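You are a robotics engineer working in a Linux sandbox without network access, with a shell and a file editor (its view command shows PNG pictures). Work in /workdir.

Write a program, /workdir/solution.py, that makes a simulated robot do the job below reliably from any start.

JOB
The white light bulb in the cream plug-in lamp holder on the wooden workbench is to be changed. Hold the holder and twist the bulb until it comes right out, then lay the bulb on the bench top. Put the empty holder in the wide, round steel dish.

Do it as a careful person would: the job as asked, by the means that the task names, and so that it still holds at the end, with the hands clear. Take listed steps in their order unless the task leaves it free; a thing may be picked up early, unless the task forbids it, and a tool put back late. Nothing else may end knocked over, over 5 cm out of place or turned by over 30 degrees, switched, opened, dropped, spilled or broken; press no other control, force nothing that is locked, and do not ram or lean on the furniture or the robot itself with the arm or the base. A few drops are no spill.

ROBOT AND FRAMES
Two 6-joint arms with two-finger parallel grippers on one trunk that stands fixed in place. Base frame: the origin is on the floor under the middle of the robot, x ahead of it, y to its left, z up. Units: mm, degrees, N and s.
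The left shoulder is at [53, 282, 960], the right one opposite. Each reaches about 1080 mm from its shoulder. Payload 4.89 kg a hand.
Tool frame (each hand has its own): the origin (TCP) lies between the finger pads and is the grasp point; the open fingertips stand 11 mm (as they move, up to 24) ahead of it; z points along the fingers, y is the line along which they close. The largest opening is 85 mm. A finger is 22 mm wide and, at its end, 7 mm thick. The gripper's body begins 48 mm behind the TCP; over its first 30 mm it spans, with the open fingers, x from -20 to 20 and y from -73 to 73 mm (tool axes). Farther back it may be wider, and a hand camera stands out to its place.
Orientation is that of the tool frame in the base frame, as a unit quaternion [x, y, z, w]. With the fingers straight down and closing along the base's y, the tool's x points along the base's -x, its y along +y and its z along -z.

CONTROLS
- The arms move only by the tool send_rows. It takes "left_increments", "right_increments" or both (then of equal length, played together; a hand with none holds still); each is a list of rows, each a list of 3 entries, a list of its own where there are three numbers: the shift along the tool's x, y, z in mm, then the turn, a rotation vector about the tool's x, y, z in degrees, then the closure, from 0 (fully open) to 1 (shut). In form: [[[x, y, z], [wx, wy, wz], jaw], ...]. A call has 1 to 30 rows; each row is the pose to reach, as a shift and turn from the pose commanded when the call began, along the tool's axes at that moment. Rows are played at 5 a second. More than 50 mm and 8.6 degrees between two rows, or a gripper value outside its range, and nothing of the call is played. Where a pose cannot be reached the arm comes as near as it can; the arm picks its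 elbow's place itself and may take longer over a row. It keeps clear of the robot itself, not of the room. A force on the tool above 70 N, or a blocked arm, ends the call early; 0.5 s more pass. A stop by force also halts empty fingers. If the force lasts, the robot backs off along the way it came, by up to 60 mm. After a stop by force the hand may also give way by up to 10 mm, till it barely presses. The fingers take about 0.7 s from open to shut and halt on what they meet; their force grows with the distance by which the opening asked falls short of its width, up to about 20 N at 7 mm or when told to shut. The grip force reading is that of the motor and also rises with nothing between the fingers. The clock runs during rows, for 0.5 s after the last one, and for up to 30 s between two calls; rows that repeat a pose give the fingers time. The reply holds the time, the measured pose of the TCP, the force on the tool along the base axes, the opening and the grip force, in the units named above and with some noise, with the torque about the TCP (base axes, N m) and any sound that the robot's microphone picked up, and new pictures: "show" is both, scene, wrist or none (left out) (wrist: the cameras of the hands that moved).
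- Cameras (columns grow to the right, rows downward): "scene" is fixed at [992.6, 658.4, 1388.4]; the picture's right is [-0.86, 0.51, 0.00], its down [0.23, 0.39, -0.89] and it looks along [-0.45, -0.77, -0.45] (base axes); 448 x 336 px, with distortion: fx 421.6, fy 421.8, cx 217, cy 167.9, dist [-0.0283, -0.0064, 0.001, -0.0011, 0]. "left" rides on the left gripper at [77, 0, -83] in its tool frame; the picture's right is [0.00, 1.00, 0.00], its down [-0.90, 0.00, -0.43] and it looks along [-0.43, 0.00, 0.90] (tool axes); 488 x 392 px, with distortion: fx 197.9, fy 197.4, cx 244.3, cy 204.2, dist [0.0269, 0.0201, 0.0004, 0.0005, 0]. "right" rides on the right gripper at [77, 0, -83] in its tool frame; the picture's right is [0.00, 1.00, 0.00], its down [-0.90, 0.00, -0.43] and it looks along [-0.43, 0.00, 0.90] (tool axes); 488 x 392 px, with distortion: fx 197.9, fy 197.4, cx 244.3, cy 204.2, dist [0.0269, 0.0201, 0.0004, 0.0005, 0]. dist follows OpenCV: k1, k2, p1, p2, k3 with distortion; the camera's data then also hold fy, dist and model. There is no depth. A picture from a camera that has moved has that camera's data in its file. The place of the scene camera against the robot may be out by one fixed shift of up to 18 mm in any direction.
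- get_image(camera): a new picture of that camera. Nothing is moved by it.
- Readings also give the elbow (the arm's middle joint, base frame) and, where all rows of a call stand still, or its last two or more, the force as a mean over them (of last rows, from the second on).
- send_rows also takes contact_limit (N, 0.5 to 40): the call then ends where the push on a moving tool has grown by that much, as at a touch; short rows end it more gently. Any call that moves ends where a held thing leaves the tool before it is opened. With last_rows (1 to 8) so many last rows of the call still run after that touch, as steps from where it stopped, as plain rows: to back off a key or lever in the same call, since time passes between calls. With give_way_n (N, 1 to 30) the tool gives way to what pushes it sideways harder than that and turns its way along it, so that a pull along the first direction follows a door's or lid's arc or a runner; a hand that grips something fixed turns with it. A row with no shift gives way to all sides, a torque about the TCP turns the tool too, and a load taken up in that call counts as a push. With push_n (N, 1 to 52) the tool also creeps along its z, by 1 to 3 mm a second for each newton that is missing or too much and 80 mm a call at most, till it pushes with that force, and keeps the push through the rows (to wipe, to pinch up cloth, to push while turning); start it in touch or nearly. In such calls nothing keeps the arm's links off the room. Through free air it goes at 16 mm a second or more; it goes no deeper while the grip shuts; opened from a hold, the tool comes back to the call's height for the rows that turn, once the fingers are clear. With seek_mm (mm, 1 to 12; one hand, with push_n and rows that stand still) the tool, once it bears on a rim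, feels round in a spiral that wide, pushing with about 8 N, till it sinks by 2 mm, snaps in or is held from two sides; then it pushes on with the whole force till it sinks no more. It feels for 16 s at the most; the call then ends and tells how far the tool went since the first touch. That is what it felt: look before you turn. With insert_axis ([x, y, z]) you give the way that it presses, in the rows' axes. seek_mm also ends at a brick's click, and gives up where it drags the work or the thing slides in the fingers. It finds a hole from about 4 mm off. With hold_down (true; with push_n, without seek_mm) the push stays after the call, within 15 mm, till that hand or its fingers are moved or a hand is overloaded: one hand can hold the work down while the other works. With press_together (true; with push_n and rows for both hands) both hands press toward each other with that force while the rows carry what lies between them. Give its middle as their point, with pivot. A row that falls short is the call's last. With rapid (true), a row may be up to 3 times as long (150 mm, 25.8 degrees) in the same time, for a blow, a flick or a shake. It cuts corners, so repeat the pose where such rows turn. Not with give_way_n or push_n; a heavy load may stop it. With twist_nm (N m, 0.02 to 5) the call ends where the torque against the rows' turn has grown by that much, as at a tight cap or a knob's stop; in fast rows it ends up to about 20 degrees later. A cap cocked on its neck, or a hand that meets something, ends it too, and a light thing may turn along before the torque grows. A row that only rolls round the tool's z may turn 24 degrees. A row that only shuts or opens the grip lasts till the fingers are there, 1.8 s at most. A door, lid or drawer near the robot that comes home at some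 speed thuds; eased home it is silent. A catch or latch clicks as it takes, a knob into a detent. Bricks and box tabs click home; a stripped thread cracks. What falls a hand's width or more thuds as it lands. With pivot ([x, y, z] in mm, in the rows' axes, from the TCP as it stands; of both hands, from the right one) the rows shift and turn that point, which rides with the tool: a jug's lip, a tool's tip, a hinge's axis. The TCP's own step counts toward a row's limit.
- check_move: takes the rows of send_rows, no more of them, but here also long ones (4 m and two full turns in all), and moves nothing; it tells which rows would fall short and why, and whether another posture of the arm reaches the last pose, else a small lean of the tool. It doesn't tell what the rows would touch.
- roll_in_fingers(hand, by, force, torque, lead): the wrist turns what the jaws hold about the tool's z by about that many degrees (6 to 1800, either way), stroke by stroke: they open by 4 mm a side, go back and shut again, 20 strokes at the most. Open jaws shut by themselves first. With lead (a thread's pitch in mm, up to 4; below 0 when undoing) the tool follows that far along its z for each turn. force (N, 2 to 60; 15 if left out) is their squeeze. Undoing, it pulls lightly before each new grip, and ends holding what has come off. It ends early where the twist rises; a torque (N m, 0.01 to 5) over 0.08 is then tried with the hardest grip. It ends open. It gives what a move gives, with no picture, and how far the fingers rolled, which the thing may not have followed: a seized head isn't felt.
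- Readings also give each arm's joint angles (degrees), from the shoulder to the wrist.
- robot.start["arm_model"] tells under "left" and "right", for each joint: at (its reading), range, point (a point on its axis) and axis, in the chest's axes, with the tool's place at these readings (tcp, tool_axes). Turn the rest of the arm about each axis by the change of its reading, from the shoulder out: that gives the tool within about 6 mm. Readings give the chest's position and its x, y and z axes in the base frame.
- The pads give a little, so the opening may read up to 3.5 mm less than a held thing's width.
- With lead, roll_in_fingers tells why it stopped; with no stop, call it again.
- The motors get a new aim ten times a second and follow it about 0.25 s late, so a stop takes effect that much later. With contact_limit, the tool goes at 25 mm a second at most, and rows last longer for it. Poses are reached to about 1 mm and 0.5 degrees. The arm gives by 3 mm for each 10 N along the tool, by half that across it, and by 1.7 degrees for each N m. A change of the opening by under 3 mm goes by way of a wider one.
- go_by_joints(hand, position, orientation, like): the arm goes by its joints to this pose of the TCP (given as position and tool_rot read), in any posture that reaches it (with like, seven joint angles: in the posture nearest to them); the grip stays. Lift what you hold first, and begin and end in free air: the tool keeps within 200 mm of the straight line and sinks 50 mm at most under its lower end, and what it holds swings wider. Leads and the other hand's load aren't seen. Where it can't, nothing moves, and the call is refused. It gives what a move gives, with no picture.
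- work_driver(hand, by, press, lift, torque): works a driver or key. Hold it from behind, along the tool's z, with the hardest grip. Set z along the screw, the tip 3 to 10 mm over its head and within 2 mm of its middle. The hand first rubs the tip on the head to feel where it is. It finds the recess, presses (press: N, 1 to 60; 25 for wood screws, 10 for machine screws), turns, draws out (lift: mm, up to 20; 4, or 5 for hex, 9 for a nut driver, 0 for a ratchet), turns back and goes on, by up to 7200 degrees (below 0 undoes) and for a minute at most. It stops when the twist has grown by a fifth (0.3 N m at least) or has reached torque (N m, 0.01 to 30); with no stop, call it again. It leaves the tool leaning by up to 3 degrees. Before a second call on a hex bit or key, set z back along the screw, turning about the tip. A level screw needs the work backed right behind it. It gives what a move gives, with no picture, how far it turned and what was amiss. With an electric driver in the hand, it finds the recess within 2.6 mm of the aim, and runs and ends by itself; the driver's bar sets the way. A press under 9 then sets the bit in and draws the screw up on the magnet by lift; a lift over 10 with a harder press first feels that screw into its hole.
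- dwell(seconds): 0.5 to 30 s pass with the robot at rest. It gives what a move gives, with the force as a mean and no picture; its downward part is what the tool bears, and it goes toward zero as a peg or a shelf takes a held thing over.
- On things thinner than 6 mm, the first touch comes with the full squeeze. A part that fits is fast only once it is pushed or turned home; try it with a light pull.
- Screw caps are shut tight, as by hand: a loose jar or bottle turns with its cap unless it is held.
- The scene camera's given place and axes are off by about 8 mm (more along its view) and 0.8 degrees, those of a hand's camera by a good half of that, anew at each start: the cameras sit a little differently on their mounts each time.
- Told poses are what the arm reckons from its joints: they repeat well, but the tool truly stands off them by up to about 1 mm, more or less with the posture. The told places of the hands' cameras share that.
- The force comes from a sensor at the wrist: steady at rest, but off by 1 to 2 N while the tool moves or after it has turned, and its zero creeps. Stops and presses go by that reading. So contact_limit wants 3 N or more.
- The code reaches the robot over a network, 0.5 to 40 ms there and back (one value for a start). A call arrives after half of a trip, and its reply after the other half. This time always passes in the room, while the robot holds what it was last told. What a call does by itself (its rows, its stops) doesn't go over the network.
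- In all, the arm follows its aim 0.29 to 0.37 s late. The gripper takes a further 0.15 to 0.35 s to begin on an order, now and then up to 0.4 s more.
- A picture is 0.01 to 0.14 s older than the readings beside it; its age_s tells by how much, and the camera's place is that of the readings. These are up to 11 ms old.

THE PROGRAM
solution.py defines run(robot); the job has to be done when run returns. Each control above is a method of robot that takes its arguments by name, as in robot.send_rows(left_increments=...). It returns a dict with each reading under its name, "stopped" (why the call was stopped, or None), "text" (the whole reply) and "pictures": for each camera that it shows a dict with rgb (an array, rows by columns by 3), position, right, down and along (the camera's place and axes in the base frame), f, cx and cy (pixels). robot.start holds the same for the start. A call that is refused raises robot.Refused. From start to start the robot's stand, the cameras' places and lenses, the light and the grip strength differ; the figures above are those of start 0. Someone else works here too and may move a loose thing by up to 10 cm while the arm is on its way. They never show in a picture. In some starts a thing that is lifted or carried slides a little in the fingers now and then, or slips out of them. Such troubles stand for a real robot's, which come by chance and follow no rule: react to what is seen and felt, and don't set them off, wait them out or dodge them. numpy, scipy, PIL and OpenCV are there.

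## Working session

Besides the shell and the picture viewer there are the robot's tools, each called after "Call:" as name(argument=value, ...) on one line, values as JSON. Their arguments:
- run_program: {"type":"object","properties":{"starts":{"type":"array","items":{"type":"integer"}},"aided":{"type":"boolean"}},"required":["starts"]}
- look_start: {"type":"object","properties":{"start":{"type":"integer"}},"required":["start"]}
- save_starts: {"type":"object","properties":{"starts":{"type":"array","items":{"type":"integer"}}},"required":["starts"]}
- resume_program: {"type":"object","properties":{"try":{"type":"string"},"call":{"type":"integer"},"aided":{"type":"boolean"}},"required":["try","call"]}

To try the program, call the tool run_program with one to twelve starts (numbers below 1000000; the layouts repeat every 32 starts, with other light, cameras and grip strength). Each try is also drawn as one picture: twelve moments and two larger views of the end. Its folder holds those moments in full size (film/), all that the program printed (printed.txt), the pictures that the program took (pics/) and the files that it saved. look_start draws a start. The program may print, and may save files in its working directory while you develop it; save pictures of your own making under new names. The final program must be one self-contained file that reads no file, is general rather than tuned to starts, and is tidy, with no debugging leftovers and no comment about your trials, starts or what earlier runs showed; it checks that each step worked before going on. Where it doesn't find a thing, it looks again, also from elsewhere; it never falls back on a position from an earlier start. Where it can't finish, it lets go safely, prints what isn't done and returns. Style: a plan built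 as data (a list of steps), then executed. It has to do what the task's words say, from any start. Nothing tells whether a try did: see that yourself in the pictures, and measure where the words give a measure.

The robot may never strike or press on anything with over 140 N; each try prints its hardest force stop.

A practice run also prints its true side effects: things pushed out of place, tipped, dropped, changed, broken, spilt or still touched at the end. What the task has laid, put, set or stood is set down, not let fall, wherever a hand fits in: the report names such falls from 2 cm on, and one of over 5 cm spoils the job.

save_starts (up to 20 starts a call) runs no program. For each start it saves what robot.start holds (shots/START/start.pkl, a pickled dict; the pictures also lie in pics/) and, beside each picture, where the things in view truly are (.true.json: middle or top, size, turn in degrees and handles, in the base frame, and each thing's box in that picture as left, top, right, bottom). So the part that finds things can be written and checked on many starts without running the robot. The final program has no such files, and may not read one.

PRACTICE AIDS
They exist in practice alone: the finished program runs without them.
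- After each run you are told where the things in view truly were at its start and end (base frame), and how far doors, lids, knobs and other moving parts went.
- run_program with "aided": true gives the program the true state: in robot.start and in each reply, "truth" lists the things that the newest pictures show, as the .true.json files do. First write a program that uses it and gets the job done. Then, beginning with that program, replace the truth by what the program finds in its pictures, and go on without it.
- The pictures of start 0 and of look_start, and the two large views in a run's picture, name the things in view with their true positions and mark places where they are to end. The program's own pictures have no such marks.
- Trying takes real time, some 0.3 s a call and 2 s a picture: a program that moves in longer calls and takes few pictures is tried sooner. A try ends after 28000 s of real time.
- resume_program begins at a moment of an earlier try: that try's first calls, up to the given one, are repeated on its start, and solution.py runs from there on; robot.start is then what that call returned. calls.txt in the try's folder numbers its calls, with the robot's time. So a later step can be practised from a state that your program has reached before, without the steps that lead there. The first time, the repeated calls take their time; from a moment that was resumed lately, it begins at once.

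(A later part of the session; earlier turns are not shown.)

Call:
run_program(starts=[2017,2018,2019,2020,2021,2022,2023,2024,2025,2026,2028,2029])

```text
start 2017: the program ran to its end; ended at 237 s after 75 calls; force stops 0; side effects: none; picture: runs/034_start2017/film.png
truly, at the start (base frame, mm): plug-in lamp holder middle [973.0, 133.0, 901.0], turned 56.0 degrees; steel parts dish middle [930.0, -200.0, 901.0], turned 0.0 degrees; order card middle [843.0, -350.0, 880.0], turned -96.0 degrees; pencil middle [823.0, 30.0, 884.0], turned -82.0 degrees
truly, at the end (base frame, mm): plug-in lamp holder middle [931.0, -200.0, 912.0], turned 77.0 degrees; steel parts dish middle [930.0, -200.0, 901.0], turned 0.0 degrees; order card middle [843.0, -350.0, 880.0], turned -96.0 degrees; order card middle [868.0, -510.0, 880.0], turned -86.0 degrees; sanding block middle [898.0, 510.0, 895.0], turned -20.0 degrees; light bulb middle [874.0, 212.0, 905.0], turned 29.0 degrees; rubber stamp middle [998.0, -510.0, 919.0], turned -85.0 degrees; ink pad middle [998.0, -380.0, 888.0], turned 0.0 degrees; bare pine moulding middle [1013.0, 350.0, 888.0], turned 90.0 degrees; vice jaw middle [783.0, 770.0, 950.0], slid to -0.0 (shut 0.0, open 80.0); vice screw bar middle [708.0, 770.0, 926.0], turned to -0.0 degrees (shut 0.0, open 200.0)
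truly, parts that move: vice jaw slides from 0 (shut) to 80 (open) mm: -0 at the start, -0 to -0 on the way, -0 at the end; vice screw bar turns from 0 (shut) to 200 (open) degrees: -0 at the start, -0 to -0 on the way, -0 at the end; glass cleaner trigger turns from 0 (shut) to 20 (open) degrees: -0 at the start, -0 to -0 on the way, -0 at the end
Done: the bulb lies on the bench top and the empty holder is in the dish.

start 2018: the program ran to its end; ended at 238 s after 74 calls; force stops 0; side effects: none; picture: runs/034_start2018/film.png
truly, at the start (base frame, mm): plug-in lamp holder middle [923.0, 133.0, 901.0], turned 56.0 degrees; steel parts dish middle [880.0, -200.0, 901.0], turned 0.0 degrees; pencil middle [773.0, 30.0, 884.0], turned -82.0 degrees; order card middle [793.0, -350.0, 880.0], turned -96.0 degrees
truly, at the end (base frame, mm): plug-in lamp holder middle [880.0, -206.0, 912.0], turned 77.0 degrees; steel parts dish middle [880.0, -200.0, 901.0], turned 0.0 degrees; order card middle [793.0, -350.0, 880.0], turned -96.0 degrees; order card middle [818.0, -510.0, 880.0], turned -86.0 degrees; light bulb middle [814.0, 202.0, 905.0], turned 112.0 degrees; ink pad middle [948.0, -380.0, 888.0], turned 0.0 degrees; rubber stamp middle [948.0, -510.0, 919.0], turned -85.0 degrees; bare pine moulding middle [963.0, 350.0, 888.0], turned 90.0 degrees
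truly, parts that move: vice jaw slides from 0 (shut) to 80 (open) mm: -0 at the start, -0 to -0 on the way, -0 at the end; parcel scale tare button slides from 0 (shut) to 2 (open) mm: -0 at the start, -0 to -0 on the way, -0 at the end; glass cleaner trigger turns from 0 (shut) to 20 (open) degrees: -0 at the start, -0 to -0 on the way, -0 at the end; vice screw bar turns from 0 (shut) to 200 (open) degrees: -0 at the start, -0 to -0 on the way, -0 at the end
Done: the bulb lies on the bench top and the empty holder is in the dish.

start 2019: the program ran to its end; ended at 240 s after 75 calls; force stops 0; side effects: none; picture: runs/034_start2019/film.png
truly, at the start (base frame, mm): plug-in lamp holder middle [873.0, 133.0, 901.0], turned 56.0 degrees; steel parts dish middle [830.0, -200.0, 901.0], turned 0.0 degrees; order card middle [743.0, -350.0, 880.0], turned -96.0 degrees; pencil middle [723.0, 30.0, 884.0], turned -82.0 degrees
truly, at the end (base frame, mm): plug-in lamp holder middle [830.0, -203.0, 912.0], turned 79.0 degrees; steel parts dish middle [830.0, -200.0, 901.0], turned 0.0 degrees; order card middle [743.0, -350.0, 880.0], turned -96.0 degrees; order card middle [768.0, -510.0, 880.0], turned -86.0 degrees; light bulb middle [771.0, 201.0, 905.0], turned 109.0 degrees; ink pad middle [898.0, -380.0, 888.0], turned 0.0 degrees; rubber stamp middle [898.0, -510.0, 919.0], turned -85.0 degrees; bare pine moulding middle [913.0, 350.0, 888.0], turned 90.0 degrees
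truly, parts that move: left finishing bench drawer slides from 0 (shut) to 385 (open) mm: 0 at the start, 0 to 0 on the way, 0 at the end; vice jaw slides from 0 (shut) to 80 (open) mm: -0 at the start, -0 to -0 on the way, -0 at the end; glass cleaner trigger turns from 0 (shut) to 20 (open) degrees: -0 at the start, -0 to -0 on the way, -0 at the end; right finishing bench drawer slides from 0 (shut) to 385 (open) mm: 0 at the start, 0 to 0 on the way, 0 at the end; parcel scale tare button slides from 0 (shut) to 2 (open) mm: -0 at the start, -0 to -0 on the way, -0 at the end; vice screw bar turns from 0 (shut) to 200 (open) degrees: -0 at the start, -0 to -0 on the way, -0 at the end
Done: the bulb lies on the bench top and the empty holder is in the dish.

start 2020: the program ran to its end; ended at 243 s after 76 calls; force stops 0; side effects: none; picture: runs/034_start2020/film.png
truly, at the start (base frame, mm): plug-in lamp holder middle [973.0, 133.0, 901.0], turned 56.0 degrees; steel parts dish middle [930.0, -200.0, 901.0], turned 0.0 degrees; order card middle [843.0, -350.0, 880.0], turned -96.0 degrees; pencil middle [823.0, 30.0, 884.0], turned -82.0 degrees
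truly, at the end (base frame, mm): plug-in lamp holder middle [934.0, -198.0, 912.0], turned 97.0 degrees; steel parts dish middle [930.0, -200.0, 901.0], turned 0.0 degrees; order card middle [843.0, -350.0, 880.0], turned -96.0 degrees; order card middle [868.0, -510.0, 880.0], turned -86.0 degrees; sanding block middle [898.0, 510.0, 895.0], turned -20.0 degrees; light bulb middle [865.0, 195.0, 905.0], turned 30.0 degrees; ink pad middle [998.0, -380.0, 888.0], turned 0.0 degrees; rubber stamp middle [998.0, -510.0, 919.0], turned -85.0 degrees; bare pine moulding middle [1013.0, 350.0, 888.0], turned 90.0 degrees; vice jaw middle [783.0, 770.0, 950.0], slid to -0.0 (shut 0.0, open 80.0); vice screw bar middle [708.0, 770.0, 926.0], turned to -0.0 degrees (shut 0.0, open 200.0)
truly, parts that move: vice jaw slides from 0 (shut) to 80 (open) mm: -0 at the start, -0 to -0 on the way, -0 at the end; vice screw bar turns from 0 (shut) to 200 (open) degrees: -0 at the start, -0 to -0 on the way, -0 at the end; glass cleaner trigger turns from 0 (shut) to 20 (open) degrees: -0 at the start, -0 to -0 on the way, -0 at the end; parcel scale tare button slides from 0 (shut) to 2 (open) mm: -0 at the start, -0 to -0 on the way, -0 at the end
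Done: the bulb lies on the bench top and the empty holder is in the dish.

start 2021: the program ran to its end; ended at 237 s after 74 calls; force stops 0; side effects: none; picture: runs/034_start2021/film.png
truly, at the start (base frame, mm): plug-in lamp holder middle [923.0, 133.0, 901.0], turned 56.0 degrees; steel parts dish middle [880.0, -200.0, 901.0], turned 0.0 degrees
truly, at the end (base frame, mm): plug-in lamp holder middle [882.0, -202.0, 912.0], turned 77.0 degrees; steel parts dish middle [880.0, -200.0, 901.0], turned 0.0 degrees; order card middle [793.0, -350.0, 880.0], turned -96.0 degrees; order card middle [818.0, -510.0, 880.0], turned -86.0 degrees; sanding block middle [848.0, 510.0, 895.0], turned -20.0 degrees; light bulb middle [816.0, 216.0, 905.0], turned 111.0 degrees; rubber stamp middle [948.0, -510.0, 919.0], turned -85.0 degrees; ink pad middle [948.0, -380.0, 888.0], turned 0.0 degrees; bare pine moulding middle [963.0, 350.0, 888.0], turned 90.0 degrees
truly, parts that move: vice jaw slides from 0 (shut) to 80 (open) mm: -0 at the start, -0 to -0 on the way, -0 at the end; parcel scale tare button slides from 0 (shut) to 2 (open) mm: -0 at the start, -0 to -0 on the way, -0 at the end; glass cleaner trigger turns from 0 (shut) to 20 (open) degrees: -0 at the start, -0 to -0 on the way, -0 at the end; vice screw bar turns from 0 (shut) to 200 (open) degrees: -0 at the start, -0 to -0 on the way, -0 at the end
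Done: the bulb lies on the bench top and the empty holder is in the dish.

start 2022: the program ran to its end; ended at 236 s after 74 calls; force stops 0; side effects: none; picture: runs/034_start2022/film.png
truly, at the start (base frame, mm): plug-in lamp holder middle [873.0, 133.0, 901.0], turned 56.0 degrees; steel parts dish middle [830.0, -200.0, 901.0], turned 0.0 degrees; order card middle [743.0, -350.0, 880.0], turned -96.0 degrees; pencil middle [723.0, 30.0, 884.0], turned -82.0 degrees
truly, at the end (base frame, mm): plug-in lamp holder middle [832.0, -199.0, 912.0], turned 78.0 degrees; steel parts dish middle [830.0, -200.0, 901.0], turned 0.0 degrees; order card middle [743.0, -350.0, 880.0], turned -96.0 degrees; order card middle [768.0, -510.0, 880.0], turned -86.0 degrees; light bulb middle [774.0, 213.0, 905.0], turned 109.0 degrees; ink pad middle [898.0, -380.0, 888.0], turned 0.0 degrees; rubber stamp middle [898.0, -510.0, 919.0], turned -85.0 degrees; bare pine moulding middle [913.0, 350.0, 888.0], turned 90.0 degrees
truly, parts that move: left finishing bench drawer slides from 0 (shut) to 385 (open) mm: 0 at the start, 0 to 0 on the way, 0 at the end; vice jaw slides from 0 (shut) to 80 (open) mm: -0 at the start, -0 to -0 on the way, -0 at the end; right finishing bench drawer slides from 0 (shut) to 385 (open) mm: 0 at the start, 0 to 0 on the way, 0 at the end; parcel scale tare button slides from 0 (shut) to 2 (open) mm: -0 at the start, -0 to -0 on the way, -0 at the end; vice screw bar turns from 0 (shut) to 200 (open) degrees: -0 at the start, -0 to -0 on the way, -0 at the end; glass cleaner trigger turns from 0 (shut) to 20 (open) degrees: -0 at the start, -0 to -0 on the way, -0 at the end
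Done: the bulb lies on the bench top and the empty holder is in the dish.

start 2023: the program ran to its end; ended at 238 s after 75 calls; force stops 0; side effects: none; picture: runs/034_start2023/film.png
truly, at the start (base frame, mm): plug-in lamp holder middle [973.0, 133.0, 901.0], turned 56.0 degrees; steel parts dish middle [930.0, -200.0, 901.0], turned 0.0 degrees; pencil middle [823.0, 30.0, 884.0], turned -82.0 degrees; order card middle [843.0, -350.0, 880.0], turned -96.0 degrees
truly, at the end (base frame, mm): plug-in lamp holder middle [930.0, -199.0, 912.0], turned 77.0 degrees; steel parts dish middle [930.0, -200.0, 901.0], turned 0.0 degrees; order card middle [843.0, -350.0, 880.0], turned -96.0 degrees; order card middle [868.0, -510.0, 880.0], turned -86.0 degrees; light bulb middle [869.0, 202.0, 905.0], turned 40.0 degrees; ink pad middle [998.0, -380.0, 888.0], turned 0.0 degrees; rubber stamp middle [998.0, -510.0, 919.0], turned -85.0 degrees; bare pine moulding middle [1013.0, 350.0, 888.0], turned 90.0 degrees
truly, parts that move: vice jaw slides from 0 (shut) to 80 (open) mm: -0 at the start, -0 to -0 on the way, -0 at the end; vice screw bar turns from 0 (shut) to 200 (open) degrees: -0 at the start, -0 to -0 on the way, -0 at the end; glass cleaner trigger turns from 0 (shut) to 20 (open) degrees: -0 at the start, -0 to -0 on the way, -0 at the end; parcel scale tare button slides from 0 (shut) to 2 (open) mm: -0 at the start, -0 to -0 on the way, -0 at the end
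Done: the bulb lies on the bench top and the empty holder is in the dish.

start 2024: the program ran to its end; ended at 317 s after 107 calls; force stops 0; side effects: none; picture: runs/034_start2024/film.png
truly, at the start (base frame, mm): plug-in lamp holder middle [923.0, 133.0, 901.0], turned 56.0 degrees; steel parts dish middle [880.0, -200.0, 901.0], turned 0.0 degrees; pencil middle [773.0, 30.0, 884.0], turned -82.0 degrees
truly, at the end (base frame, mm): plug-in lamp holder middle [883.0, -196.0, 912.0], turned 88.0 degrees; steel parts dish middle [880.0, -200.0, 901.0], turned 0.0 degrees; order card middle [793.0, -350.0, 880.0], turned -96.0 degrees; order card middle [818.0, -510.0, 880.0], turned -86.0 degrees; sanding block middle [848.0, 510.0, 895.0], turned -20.0 degrees; light bulb middle [819.0, 214.0, 905.0], turned 108.0 degrees; rubber stamp middle [948.0, -510.0, 919.0], turned -85.0 degrees; ink pad middle [948.0, -380.0, 888.0], turned 0.0 degrees; bare pine moulding middle [963.0, 350.0, 888.0], turned 90.0 degrees; vice jaw middle [733.0, 770.0, 950.0], slid to -0.0 (shut 0.0, open 80.0); vice screw bar middle [658.0, 770.0, 926.0], turned to -0.0 degrees (shut 0.0, open 200.0)
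truly, parts that move: vice jaw slides from 0 (shut) to 80 (open) mm: -0 at the start, -0 to -0 on the way, -0 at the end; glass cleaner trigger turns from 0 (shut) to 20 (open) degrees: -0 at the start, -0 to -0 on the way, -0 at the end; parcel scale tare button slides from 0 (shut) to 2 (open) mm: -0 at the start, -0 to -0 on the way, -0 at the end; vice screw bar turns from 0 (shut) to 200 (open) degrees: -0 at the start, -0 to -0 on the way, -0 at the end
take the lamp by its holder: the lamp is gone from the left hand
recover: the left hand was stopped: stopped in row 1 (left hand): the held thing left the tool; the commanded pose is now the measured one
take the lamp by its holder: the lamp is gone from the left hand
Done: the bulb lies on the bench top and the empty holder is in the dish.

start 2025: the program ran to its end; ended at 240 s after 74 calls; force stops 0; side effects: none; picture: runs/034_start2025/film.png
truly, at the start (base frame, mm): plug-in lamp holder middle [873.0, 133.0, 901.0], turned 56.0 degrees; steel parts dish middle [830.0, -200.0, 901.0], turned 0.0 degrees; pencil middle [723.0, 30.0, 884.0], turned -82.0 degrees
truly, at the end (base frame, mm): plug-in lamp holder middle [832.0, -200.0, 912.0], turned 79.0 degrees; steel parts dish middle [830.0, -200.0, 901.0], turned 0.0 degrees; order card middle [743.0, -350.0, 880.0], turned -96.0 degrees; order card middle [768.0, -510.0, 880.0], turned -86.0 degrees; light bulb middle [767.0, 201.0, 905.0], turned 109.0 degrees; rubber stamp middle [898.0, -510.0, 919.0], turned -85.0 degrees; ink pad middle [898.0, -380.0, 888.0], turned 0.0 degrees
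truly, parts that move: left finishing bench drawer slides from 0 (shut) to 385 (open) mm: 0 at the start, 0 to 0 on the way, 0 at the end; vice jaw slides from 0 (shut) to 80 (open) mm: -0 at the start, -0 to -0 on the way, -0 at the end; right finishing bench drawer slides from 0 (shut) to 385 (open) mm: 0 at the start, 0 to 0 on the way, 0 at the end; glass cleaner trigger turns from 0 (shut) to 20 (open) degrees: -0 at the start, -0 to -0 on the way, -0 at the end; parcel scale tare button slides from 0 (shut) to 2 (open) mm: -0 at the start, -0 to -0 on the way, -0 at the end
Done: the bulb lies on the bench top and the empty holder is in the dish.

start 2026: the program ran to its end; ended at 236 s after 75 calls; force stops 0; side effects: none; picture: runs/034_start2026/film.png
truly, at the start (base frame, mm): plug-in lamp holder middle [973.0, 133.0, 901.0], turned 56.0 degrees; steel parts dish middle [930.0, -200.0, 901.0], turned 0.0 degrees
truly, at the end (base frame, mm): plug-in lamp holder middle [931.0, -198.0, 912.0], turned 97.0 degrees; steel parts dish middle [930.0, -200.0, 901.0], turned 0.0 degrees; order card middle [843.0, -350.0, 880.0], turned -96.0 degrees; order card middle [868.0, -510.0, 880.0], turned -86.0 degrees; light bulb middle [867.0, 197.0, 905.0], turned 30.0 degrees; ink pad middle [998.0, -380.0, 888.0], turned 0.0 degrees; rubber stamp middle [998.0, -510.0, 919.0], turned -85.0 degrees; bare pine moulding middle [1013.0, 350.0, 888.0], turned 90.0 degrees
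truly, parts that move: vice jaw slides from 0 (shut) to 80 (open) mm: -0 at the start, -0 to -0 on the way, -0 at the end; vice screw bar turns from 0 (shut) to 200 (open) degrees: -0 at the start, -0 to -0 on the way, -0 at the end; glass cleaner trigger turns from 0 (shut) to 20 (open) degrees: -0 at the start, -0 to -0 on the way, -0 at the end; parcel scale tare button slides from 0 (shut) to 2 (open) mm: -0 at the start, -0 to -0 on the way, -0 at the end
Done: the bulb lies on the bench top and the empty holder is in the dish.

start 2028: the program ran to its end; ended at 238 s after 74 calls; force stops 0; side effects: none; picture: runs/034_start2028/film.png
truly, at the start (base frame, mm): plug-in lamp holder middle [873.0, 133.0, 901.0], turned 56.0 degrees; steel parts dish middle [830.0, -200.0, 901.0], turned 0.0 degrees
truly, at the end (base frame, mm): plug-in lamp holder middle [829.0, -202.0, 912.0], turned 78.0 degrees; steel parts dish middle [830.0, -200.0, 901.0], turned 0.0 degrees; order card middle [743.0, -350.0, 880.0], turned -96.0 degrees; order card middle [768.0, -510.0, 880.0], turned -86.0 degrees; light bulb middle [775.0, 213.0, 905.0], turned 109.0 degrees; ink pad middle [898.0, -380.0, 888.0], turned 0.0 degrees; rubber stamp middle [898.0, -510.0, 919.0], turned -85.0 degrees; bare pine moulding middle [913.0, 350.0, 888.0], turned 90.0 degrees
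truly, parts that move: left finishing bench drawer slides from 0 (shut) to 385 (open) mm: 0 at the start, 0 to 0 on the way, 0 at the end; vice jaw slides from 0 (shut) to 80 (open) mm: -0 at the start, -0 to -0 on the way, -0 at the end; right finishing bench drawer slides from 0 (shut) to 385 (open) mm: 0 at the start, 0 to 0 on the way, 0 at the end; glass cleaner trigger turns from 0 (shut) to 20 (open) degrees: -0 at the start, -0 to -0 on the way, -0 at the end; parcel scale tare button slides from 0 (shut) to 2 (open) mm: -0 at the start, -0 to -0 on the way, -0 at the end; vice screw bar turns from 0 (shut) to 200 (open) degrees: -0 at the start, -0 to -0 on the way, -0 at the end
Done: the bulb lies on the bench top and the empty holder is in the dish.

start 2029: the program ran to its end; ended at 244 s after 77 calls; force stops 0; side effects: none; picture: runs/034_start2029/film.png
truly, at the start (base frame, mm): plug-in lamp holder middle [973.0, 133.0, 901.0], turned 56.0 degrees; steel parts dish middle [930.0, -200.0, 901.0], turned 0.0 degrees; sanding block middle [898.0, 510.0, 895.0], turned -20.0 degrees; pencil middle [823.0, 30.0, 884.0], turned -82.0 degrees
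truly, at the end (base frame, mm): plug-in lamp holder middle [932.0, -198.0, 912.0], turned 78.0 degrees; steel parts dish middle [930.0, -200.0, 901.0], turned 0.0 degrees; order card middle [843.0, -350.0, 880.0], turned -96.0 degrees; order card middle [868.0, -510.0, 880.0], turned -86.0 degrees; light bulb middle [867.0, 201.0, 905.0], turned 40.0 degrees; rubber stamp middle [998.0, -510.0, 919.0], turned -85.0 degrees; ink pad middle [998.0, -380.0, 888.0], turned 0.0 degrees; bare pine moulding middle [1013.0, 350.0, 888.0], turned 90.0 degrees
truly, parts that move: vice jaw slides from 0 (shut) to 80 (open) mm: -0 at the start, -0 to -0 on the way, -0 at the end; vice screw bar turns from 0 (shut) to 200 (open) degrees: -0 at the start, -0 to -0 on the way, -0 at the end; glass cleaner trigger turns from 0 (shut) to 20 (open) degrees: -0 at the start, -0 to -0 on the way, -0 at the end; parcel scale tare button slides from 0 (shut) to 2 (open) mm: -0 at the start, -0 to -0 on the way, -0 at the end
Done: the bulb lies on the bench top and the empty holder is in the dish.
```

```bash
cd /workdir; cat > dev/ends.py <<'E'
import cv2,glob,numpy as np,sys
ims=[]
for d in sorted(glob.glob('/workdir/runs/%s_start*'%sys.argv[1])):
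    im=cv2.imread(d+'/film.png')[400:600,986:1254]
    im=cv2.resize(im,None,fx=1.3,fy=1.3,interpolation=cv2.INTER_CUBIC)
    cv2.putText(im,d.split('start')[1],(10,22),0,0.7,(0,255,255),2); ims.append(im)
while len(ims)%4: ims.append(ims[0]*0)
cv2.imwrite('/workdir/dev/m.png',np.vstack([np.hstack(ims[i:i+4]) for i in range(0,len(ims),4)]))
E
python3 dev/ends.py 034
```

```text
(no output)
```

View /workdir/dev/m.png

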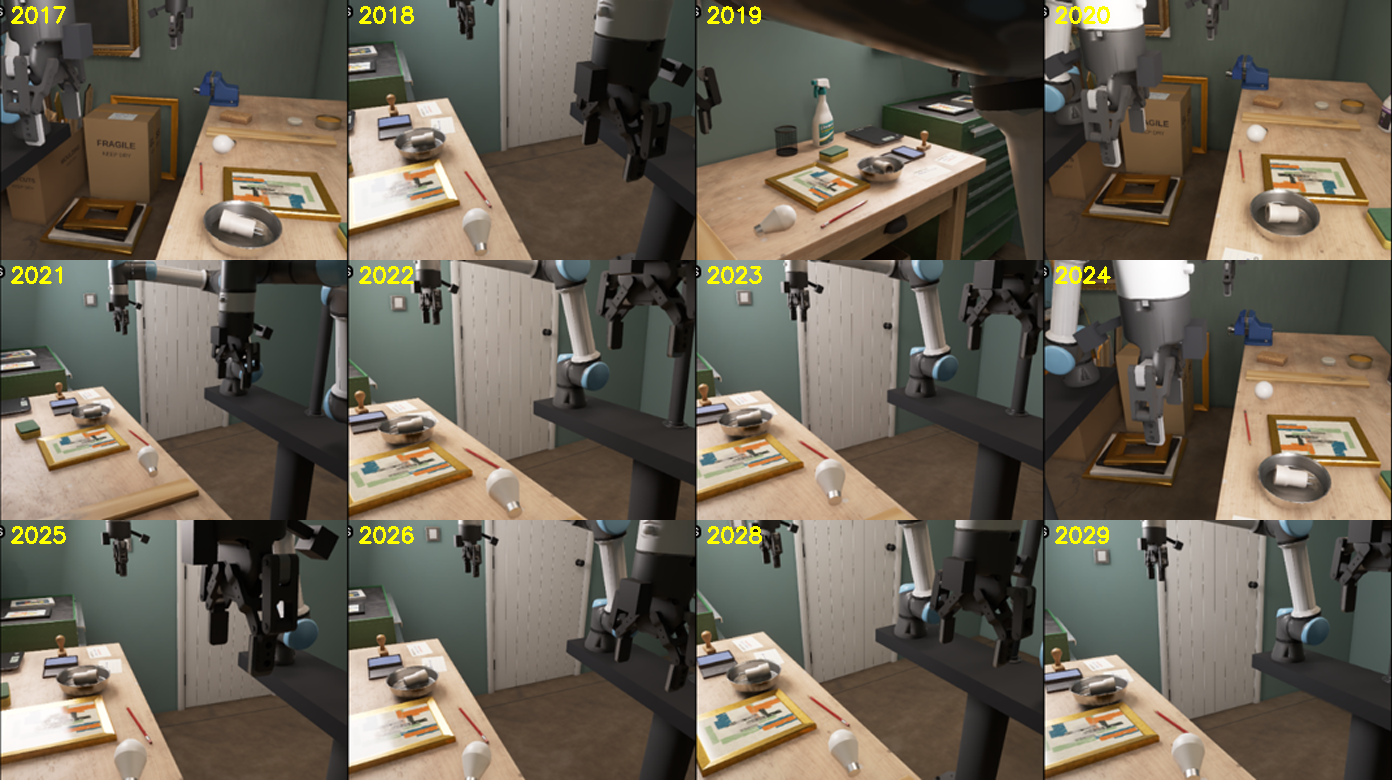

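View /workdir/runs/034_start2024/film.png

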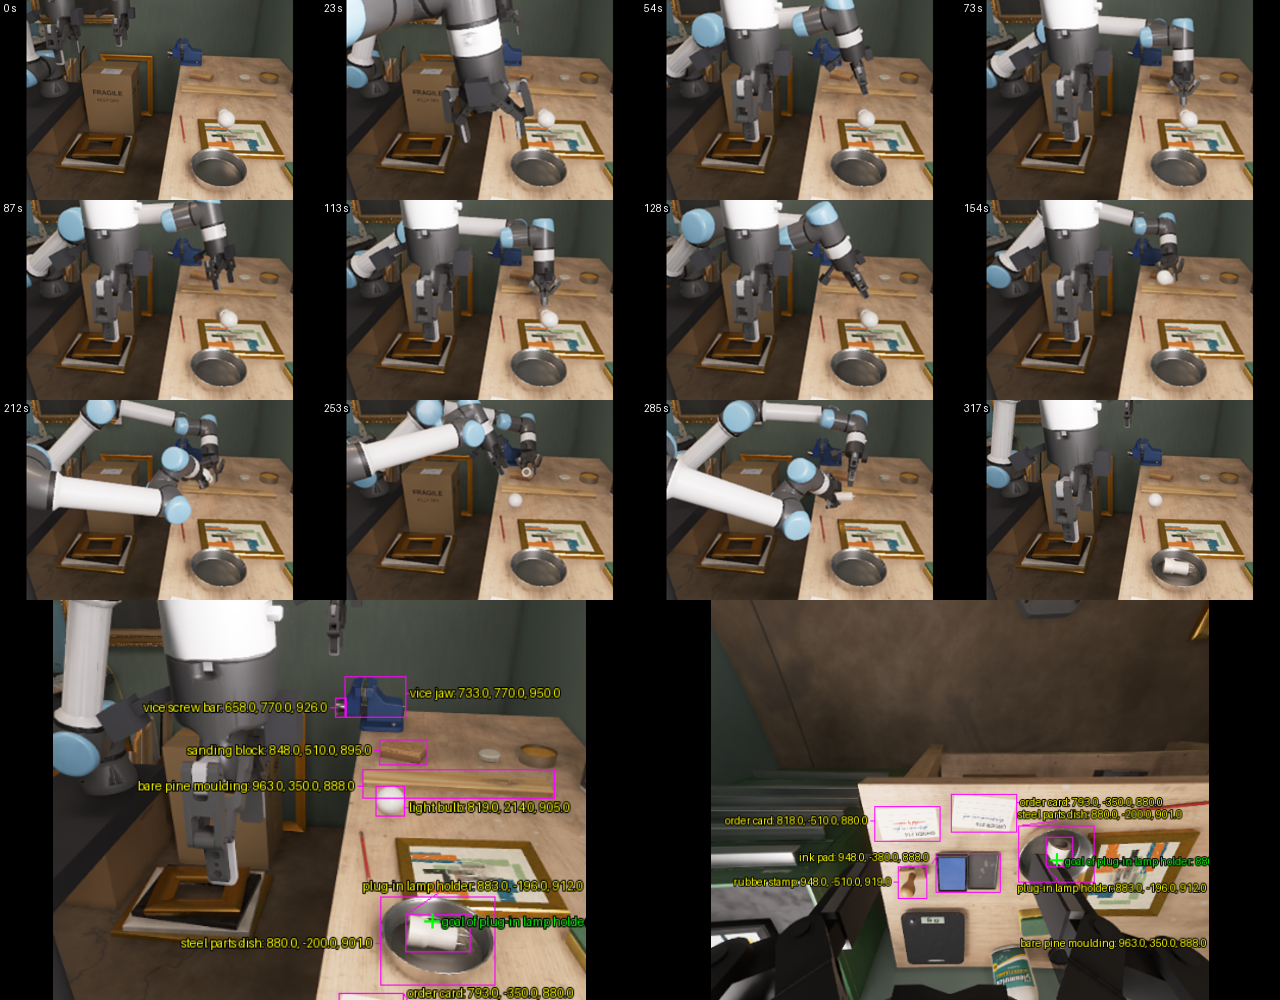

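Call:
run_program(starts=[40111,51234,62345,73456,84567,95678,106789,217890,328901,439012,540123,651240])

```text
start 40111: the program ran to its end; ended at 240 s after 75 calls; force stops 0; side effects: none; picture: runs/035_start40111/film.png
truly, at the start (base frame, mm): plug-in lamp holder middle [973.0, 133.0, 901.0], turned 56.0 degrees; steel parts dish middle [930.0, -200.0, 901.0], turned 0.0 degrees; order card middle [843.0, -350.0, 880.0], turned -96.0 degrees
truly, at the end (base frame, mm): plug-in lamp holder middle [931.0, -199.0, 912.0], turned 97.0 degrees; steel parts dish middle [930.0, -200.0, 901.0], turned 0.0 degrees; order card middle [843.0, -350.0, 880.0], turned -96.0 degrees; order card middle [868.0, -510.0, 880.0], turned -86.0 degrees; sanding block middle [898.0, 510.0, 895.0], turned -20.0 degrees; light bulb middle [866.0, 197.0, 905.0], turned 29.0 degrees; ink pad middle [998.0, -380.0, 888.0], turned 0.0 degrees; rubber stamp middle [998.0, -510.0, 919.0], turned -85.0 degrees; bare pine moulding middle [1013.0, 350.0, 888.0], turned 90.0 degrees; vice jaw middle [783.0, 770.0, 950.0], slid to -0.0 (shut 0.0, open 80.0)
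truly, parts that move: vice jaw slides from 0 (shut) to 80 (open) mm: -0 at the start, -0 to -0 on the way, -0 at the end; vice screw bar turns from 0 (shut) to 200 (open) degrees: -0 at the start, -0 to -0 on the way, -0 at the end; glass cleaner trigger turns from 0 (shut) to 20 (open) degrees: -0 at the start, -0 to -0 on the way, -0 at the end; parcel scale tare button slides from 0 (shut) to 2 (open) mm: -0 at the start, -0 to -0 on the way, -0 at the end
Done: the bulb lies on the bench top and the empty holder is in the dish.

start 51234: the program ran to its end; ended at 247 s after 77 calls; force stops 0; side effects: none; picture: runs/035_start51234/film.png
truly, at the start (base frame, mm): plug-in lamp holder middle [923.0, 133.0, 901.0], turned 56.0 degrees; steel parts dish middle [880.0, -200.0, 901.0], turned 0.0 degrees; order card middle [793.0, -350.0, 880.0], turned -96.0 degrees
truly, at the end (base frame, mm): plug-in lamp holder middle [881.0, -199.0, 912.0], turned 107.0 degrees; steel parts dish middle [880.0, -200.0, 901.0], turned 0.0 degrees; order card middle [793.0, -350.0, 880.0], turned -96.0 degrees; order card middle [818.0, -510.0, 880.0], turned -86.0 degrees; sanding block middle [848.0, 510.0, 895.0], turned -20.0 degrees; light bulb middle [811.0, 201.0, 905.0], turned 139.0 degrees; ink pad middle [948.0, -380.0, 888.0], turned 0.0 degrees; rubber stamp middle [948.0, -510.0, 919.0], turned -85.0 degrees; bare pine moulding middle [963.0, 350.0, 888.0], turned 90.0 degrees
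truly, parts that move: vice jaw slides from 0 (shut) to 80 (open) mm: -0 at the start, -0 to -0 on the way, -0 at the end; parcel scale tare button slides from 0 (shut) to 2 (open) mm: -0 at the start, -0 to -0 on the way, -0 at the end; vice screw bar turns from 0 (shut) to 200 (open) degrees: -0 at the start, -0 to -0 on the way, -0 at the end; glass cleaner trigger turns from 0 (shut) to 20 (open) degrees: -0 at the start, -0 to -0 on the way, -0 at the end
Done: the bulb lies on the bench top and the empty holder is in the dish.

start 62345: the program ran to its end; ended at 386 s after 126 calls; force stops 0; side effects: none; picture: runs/035_start62345/film.png
truly, at the start (base frame, mm): plug-in lamp holder middle [873.0, 133.0, 901.0], turned 56.0 degrees; steel parts dish middle [830.0, -200.0, 901.0], turned 0.0 degrees; order card middle [743.0, -350.0, 880.0], turned -96.0 degrees; pencil middle [723.0, 30.0, 884.0], turned -82.0 degrees
truly, at the end (base frame, mm): plug-in lamp holder middle [832.0, -194.0, 912.0], turned 49.0 degrees; steel parts dish middle [830.0, -200.0, 901.0], turned 0.0 degrees; light bulb middle [782.0, -441.0, 905.0], turned 130.0 degrees; order card middle [743.0, -350.0, 880.0], turned -96.0 degrees; order card middle [768.0, -510.0, 880.0], turned -86.0 degrees; ink pad middle [898.0, -380.0, 888.0], turned 0.0 degrees; rubber stamp middle [898.0, -510.0, 919.0], turned -85.0 degrees; bare pine moulding middle [913.0, 350.0, 888.0], turned 90.0 degrees
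truly, parts that move: left finishing bench drawer slides from 0 (shut) to 385 (open) mm: 0 at the start, 0 to 0 on the way, 0 at the end; vice jaw slides from 0 (shut) to 80 (open) mm: -0 at the start, -0 to -0 on the way, -0 at the end; right finishing bench drawer slides from 0 (shut) to 385 (open) mm: 0 at the start, 0 to 0 on the way, 0 at the end; glass cleaner trigger turns from 0 (shut) to 20 (open) degrees: -0 at the start, -0 to -0 on the way, -0 at the end; parcel scale tare button slides from 0 (shut) to 2 (open) mm: -0 at the start, -0 to -0 on the way, -0 at the end; vice screw bar turns from 0 (shut) to 200 (open) degrees: -0 at the start, -0 to -0 on the way, -0 at the end
Done: the bulb lies on the bench top and the empty holder is in the dish.

start 73456: the program ran to its end; ended at 241 s after 77 calls; force stops 0; side effects: none; picture: runs/035_start73456/film.png
truly, at the start (base frame, mm): plug-in lamp holder middle [923.0, 133.0, 901.0], turned 56.0 degrees; steel parts dish middle [880.0, -200.0, 901.0], turned 0.0 degrees; pencil middle [773.0, 30.0, 884.0], turned -82.0 degrees; order card middle [793.0, -350.0, 880.0], turned -96.0 degrees
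truly, at the end (base frame, mm): plug-in lamp holder middle [881.0, -198.0, 912.0], turned 98.0 degrees; steel parts dish middle [880.0, -200.0, 901.0], turned 0.0 degrees; order card middle [793.0, -350.0, 880.0], turned -96.0 degrees; order card middle [818.0, -510.0, 880.0], turned -86.0 degrees; light bulb middle [816.0, 218.0, 905.0], turned 112.0 degrees; ink pad middle [948.0, -380.0, 888.0], turned 0.0 degrees; rubber stamp middle [948.0, -510.0, 919.0], turned -85.0 degrees; bare pine moulding middle [963.0, 350.0, 888.0], turned 90.0 degrees
truly, parts that move: vice jaw slides from 0 (shut) to 80 (open) mm: -0 at the start, -0 to -0 on the way, -0 at the end; parcel scale tare button slides from 0 (shut) to 2 (open) mm: -0 at the start, -0 to -0 on the way, -0 at the end; vice screw bar turns from 0 (shut) to 200 (open) degrees: -0 at the start, -0 to -0 on the way, -0 at the end; glass cleaner trigger turns from 0 (shut) to 20 (open) degrees: -0 at the start, -0 to -0 on the way, -0 at the end
Done: the bulb lies on the bench top and the empty holder is in the dish.

start 84567: the program ran to its end; ended at 235 s after 76 calls; force stops 0; side effects: none; picture: runs/035_start84567/film.png
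truly, at the start (base frame, mm): plug-in lamp holder middle [923.0, 133.0, 901.0], turned 56.0 degrees; steel parts dish middle [880.0, -200.0, 901.0], turned 0.0 degrees; pencil middle [773.0, 30.0, 884.0], turned -82.0 degrees; order card middle [793.0, -350.0, 880.0], turned -96.0 degrees
truly, at the end (base frame, mm): plug-in lamp holder middle [881.0, -203.0, 912.0], turned 87.0 degrees; steel parts dish middle [880.0, -200.0, 901.0], turned 0.0 degrees; order card middle [793.0, -350.0, 880.0], turned -96.0 degrees; order card middle [818.0, -510.0, 880.0], turned -86.0 degrees; light bulb middle [815.0, 217.0, 905.0], turned 109.0 degrees; ink pad middle [948.0, -380.0, 888.0], turned 0.0 degrees; rubber stamp middle [948.0, -510.0, 919.0], turned -85.0 degrees; bare pine moulding middle [963.0, 350.0, 888.0], turned 90.0 degrees
truly, parts that move: vice jaw slides from 0 (shut) to 80 (open) mm: -0 at the start, -0 to -0 on the way, -0 at the end; glass cleaner trigger turns from 0 (shut) to 20 (open) degrees: -0 at the start, -0 to -0 on the way, -0 at the end; parcel scale tare button slides from 0 (shut) to 2 (open) mm: -0 at the start, -0 to -0 on the way, -0 at the end; vice screw bar turns from 0 (shut) to 200 (open) degrees: -0 at the start, -0 to -0 on the way, -0 at the end
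Done: the bulb lies on the bench top and the empty holder is in the dish.

start 95678: the program ran to its end; ended at 232 s after 74 calls; force stops 0; side effects: none; picture: runs/035_start95678/film.png
truly, at the start (base frame, mm): plug-in lamp holder middle [923.0, 133.0, 901.0], turned 56.0 degrees; steel parts dish middle [880.0, -200.0, 901.0], turned 0.0 degrees; order card middle [793.0, -350.0, 880.0], turned -96.0 degrees; pencil middle [773.0, 30.0, 884.0], turned -82.0 degrees
truly, at the end (base frame, mm): plug-in lamp holder middle [880.0, -200.0, 912.0], turned 87.0 degrees; steel parts dish middle [880.0, -200.0, 901.0], turned 0.0 degrees; order card middle [793.0, -350.0, 880.0], turned -96.0 degrees; order card middle [818.0, -510.0, 880.0], turned -86.0 degrees; sanding block middle [848.0, 510.0, 895.0], turned -20.0 degrees; light bulb middle [816.0, 202.0, 905.0], turned 111.0 degrees; ink pad middle [948.0, -380.0, 888.0], turned 0.0 degrees; rubber stamp middle [948.0, -510.0, 919.0], turned -85.0 degrees; bare pine moulding middle [963.0, 350.0, 888.0], turned 90.0 degrees
truly, parts that move: vice jaw slides from 0 (shut) to 80 (open) mm: -0 at the start, -0 to -0 on the way, -0 at the end; glass cleaner trigger turns from 0 (shut) to 20 (open) degrees: -0 at the start, -0 to -0 on the way, -0 at the end; parcel scale tare button slides from 0 (shut) to 2 (open) mm: -0 at the start, -0 to -0 on the way, -0 at the end; vice screw bar turns from 0 (shut) to 200 (open) degrees: -0 at the start, -0 to -0 on the way, -0 at the end
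Done: the bulb lies on the bench top and the empty holder is in the dish.

start 106789: the program ran to its end; ended at 252 s after 81 calls; force stops 0; side effects: none; picture: runs/035_start106789/film.png
truly, at the start (base frame, mm): plug-in lamp holder middle [923.0, 133.0, 901.0], turned 56.0 degrees; steel parts dish middle [880.0, -200.0, 901.0], turned 0.0 degrees; order card middle [793.0, -350.0, 880.0], turned -96.0 degrees; pencil middle [773.0, 30.0, 884.0], turned -82.0 degrees
truly, at the end (base frame, mm): plug-in lamp holder middle [881.0, -201.0, 912.0], turned 77.0 degrees; steel parts dish middle [880.0, -200.0, 901.0], turned 0.0 degrees; order card middle [793.0, -350.0, 880.0], turned -96.0 degrees; order card middle [818.0, -510.0, 880.0], turned -86.0 degrees; light bulb middle [820.0, 219.0, 905.0], turned -112.0 degrees; ink pad middle [948.0, -380.0, 888.0], turned 0.0 degrees; rubber stamp middle [948.0, -510.0, 919.0], turned -85.0 degrees
truly, parts that move: vice jaw slides from 0 (shut) to 80 (open) mm: -0 at the start, -0 to -0 on the way, -0 at the end; glass cleaner trigger turns from 0 (shut) to 20 (open) degrees: -0 at the start, -0 to -0 on the way, -0 at the end; parcel scale tare button slides from 0 (shut) to 2 (open) mm: -0 at the start, -0 to -0 on the way, -0 at the end; vice screw bar turns from 0 (shut) to 200 (open) degrees: -0 at the start, -0 to -0 on the way, -0 at the end
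Done: the bulb lies on the bench top and the empty holder is in the dish.

start 217890: the program ran to its end; ended at 241 s after 75 calls; force stops 0; side effects: none; picture: runs/035_start217890/film.png
truly, at the start (base frame, mm): plug-in lamp holder middle [923.0, 133.0, 901.0], turned 56.0 degrees; steel parts dish middle [880.0, -200.0, 901.0], turned 0.0 degrees
truly, at the end (base frame, mm): plug-in lamp holder middle [881.0, -201.0, 912.0], turned 87.0 degrees; steel parts dish middle [880.0, -200.0, 901.0], turned 0.0 degrees; order card middle [793.0, -350.0, 880.0], turned -96.0 degrees; order card middle [818.0, -510.0, 880.0], turned -86.0 degrees; light bulb middle [815.0, 204.0, 905.0], turned 112.0 degrees; ink pad middle [948.0, -380.0, 888.0], turned 0.0 degrees; rubber stamp middle [948.0, -510.0, 919.0], turned -85.0 degrees; bare pine moulding middle [963.0, 350.0, 888.0], turned 90.0 degrees
truly, parts that move: vice jaw slides from 0 (shut) to 80 (open) mm: -0 at the start, -0 to -0 on the way, -0 at the end; glass cleaner trigger turns from 0 (shut) to 20 (open) degrees: -0 at the start, -0 to -0 on the way, -0 at the end; parcel scale tare button slides from 0 (shut) to 2 (open) mm: -0 at the start, -0 to -0 on the way, -0 at the end; vice screw bar turns from 0 (shut) to 200 (open) degrees: -0 at the start, -0 to -0 on the way, -0 at the end
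Done: the bulb lies on the bench top and the empty holder is in the dish.

start 328901: the program ran to its end; ended at 242 s after 77 calls; force stops 0; side effects: none; picture: runs/035_start328901/film.png
truly, at the start (base frame, mm): plug-in lamp holder middle [923.0, 133.0, 901.0], turned 56.0 degrees; steel parts dish middle [880.0, -200.0, 901.0], turned 0.0 degrees; pencil middle [773.0, 30.0, 884.0], turned -82.0 degrees
truly, at the end (base frame, mm): plug-in lamp holder middle [881.0, -197.0, 912.0], turned 108.0 degrees; steel parts dish middle [880.0, -200.0, 901.0], turned 0.0 degrees; order card middle [793.0, -350.0, 880.0], turned -96.0 degrees; order card middle [818.0, -510.0, 880.0], turned -86.0 degrees; sanding block middle [848.0, 510.0, 895.0], turned -20.0 degrees; light bulb middle [820.0, 192.0, 905.0], turned 82.0 degrees; ink pad middle [948.0, -380.0, 888.0], turned 0.0 degrees; rubber stamp middle [948.0, -510.0, 919.0], turned -85.0 degrees; bare pine moulding middle [963.0, 350.0, 888.0], turned 90.0 degrees; vice jaw middle [733.0, 770.0, 950.0], slid to -0.0 (shut 0.0, open 80.0); vice screw bar middle [658.0, 770.0, 926.0], turned to -0.0 degrees (shut 0.0, open 200.0)
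truly, parts that move: vice jaw slides from 0 (shut) to 80 (open) mm: -0 at the start, -0 to -0 on the way, -0 at the end; parcel scale tare button slides from 0 (shut) to 2 (open) mm: -0 at the start, -0 to -0 on the way, -0 at the end; right finishing bench drawer slides from 0 (shut) to 385 (open) mm: 0 at the start, 0 to 0 on the way, 0 at the end; left finishing bench drawer slides from 0 (shut) to 385 (open) mm: 0 at the start, 0 to 0 on the way, 0 at the end; vice screw bar turns from 0 (shut) to 200 (open) degrees: -0 at the start, -0 to -0 on the way, -0 at the end; glass cleaner trigger turns from 0 (shut) to 20 (open) degrees: -0 at the start, -0 to -0 on the way, -0 at the end
Done: the bulb lies on the bench top and the empty holder is in the dish.

start 439012: the program ran to its end; ended at 233 s after 74 calls; force stops 0; side effects: none; picture: runs/035_start439012/film.png
truly, at the start (base frame, mm): plug-in lamp holder middle [973.0, 133.0, 901.0], turned 56.0 degrees; steel parts dish middle [930.0, -200.0, 901.0], turned 0.0 degrees
truly, at the end (base frame, mm): plug-in lamp holder middle [933.0, -200.0, 912.0], turned 77.0 degrees; steel parts dish middle [930.0, -200.0, 901.0], turned 0.0 degrees; order card middle [843.0, -350.0, 880.0], turned -96.0 degrees; order card middle [868.0, -510.0, 880.0], turned -86.0 degrees; light bulb middle [873.0, 213.0, 905.0], turned 29.0 degrees; ink pad middle [998.0, -380.0, 888.0], turned 0.0 degrees; rubber stamp middle [998.0, -510.0, 919.0], turned -85.0 degrees; bare pine moulding middle [1013.0, 350.0, 888.0], turned 90.0 degrees
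truly, parts that move: vice jaw slides from 0 (shut) to 80 (open) mm: -0 at the start, -0 to -0 on the way, -0 at the end; vice screw bar turns from 0 (shut) to 200 (open) degrees: -0 at the start, -0 to -0 on the way, -0 at the end; glass cleaner trigger turns from 0 (shut) to 20 (open) degrees: -0 at the start, -0 to -0 on the way, -0 at the end
Done: the bulb lies on the bench top and the empty holder is in the dish.

start 540123: the program ran to its end; ended at 239 s after 76 calls; force stops 0; side effects: none; picture: runs/035_start540123/film.png
truly, at the start (base frame, mm): plug-in lamp holder middle [923.0, 133.0, 901.0], turned 56.0 degrees; steel parts dish middle [880.0, -200.0, 901.0], turned 0.0 degrees; pencil middle [773.0, 30.0, 884.0], turned -82.0 degrees; order card middle [793.0, -350.0, 880.0], turned -96.0 degrees
truly, at the end (base frame, mm): plug-in lamp holder middle [881.0, -196.0, 912.0], turned 77.0 degrees; steel parts dish middle [880.0, -200.0, 901.0], turned 0.0 degrees; order card middle [793.0, -350.0, 880.0], turned -96.0 degrees; order card middle [818.0, -510.0, 880.0], turned -86.0 degrees; light bulb middle [815.0, 200.0, 905.0], turned 112.0 degrees; rubber stamp middle [948.0, -510.0, 919.0], turned -85.0 degrees; ink pad middle [948.0, -380.0, 888.0], turned 0.0 degrees; bare pine moulding middle [963.0, 350.0, 888.0], turned 90.0 degrees
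truly, parts that move: vice jaw slides from 0 (shut) to 80 (open) mm: -0 at the start, -0 to -0 on the way, -0 at the end; parcel scale tare button slides from 0 (shut) to 2 (open) mm: -0 at the start, -0 to -0 on the way, -0 at the end; glass cleaner trigger turns from 0 (shut) to 20 (open) degrees: -0 at the start, -0 to -0 on the way, -0 at the end; vice screw bar turns from 0 (shut) to 200 (open) degrees: -0 at the start, -0 to -0 on the way, -0 at the end
Done: the bulb lies on the bench top and the empty holder is in the dish.

start 651240: the program ran to its end; ended at 242 s after 78 calls; force stops 0; side effects: none; picture: runs/035_start651240/film.png
truly, at the start (base frame, mm): plug-in lamp holder middle [923.0, 133.0, 901.0], turned 56.0 degrees; steel parts dish middle [880.0, -200.0, 901.0], turned 0.0 degrees; order card middle [793.0, -350.0, 880.0], turned -96.0 degrees; pencil middle [773.0, 30.0, 884.0], turned -82.0 degrees
truly, at the end (base frame, mm): plug-in lamp holder middle [882.0, -198.0, 912.0], turned 86.0 degrees; steel parts dish middle [880.0, -200.0, 901.0], turned 0.0 degrees; order card middle [793.0, -350.0, 880.0], turned -96.0 degrees; order card middle [818.0, -510.0, 880.0], turned -86.0 degrees; light bulb middle [818.0, 204.0, 905.0], turned 112.0 degrees; ink pad middle [948.0, -380.0, 888.0], turned 0.0 degrees; rubber stamp middle [948.0, -510.0, 919.0], turned -85.0 degrees; bare pine moulding middle [963.0, 350.0, 888.0], turned 90.0 degrees
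truly, parts that move: vice jaw slides from 0 (shut) to 80 (open) mm: -0 at the start, -0 to -0 on the way, -0 at the end; parcel scale tare button slides from 0 (shut) to 2 (open) mm: -0 at the start, -0 to -0 on the way, -0 at the end; glass cleaner trigger turns from 0 (shut) to 20 (open) degrees: -0 at the start, -0 to -0 on the way, -0 at the end; vice screw bar turns from 0 (shut) to 200 (open) degrees: -0 at the start, -0 to -0 on the way, -0 at the end
Done: the bulb lies on the bench top and the empty holder is in the dish.
```

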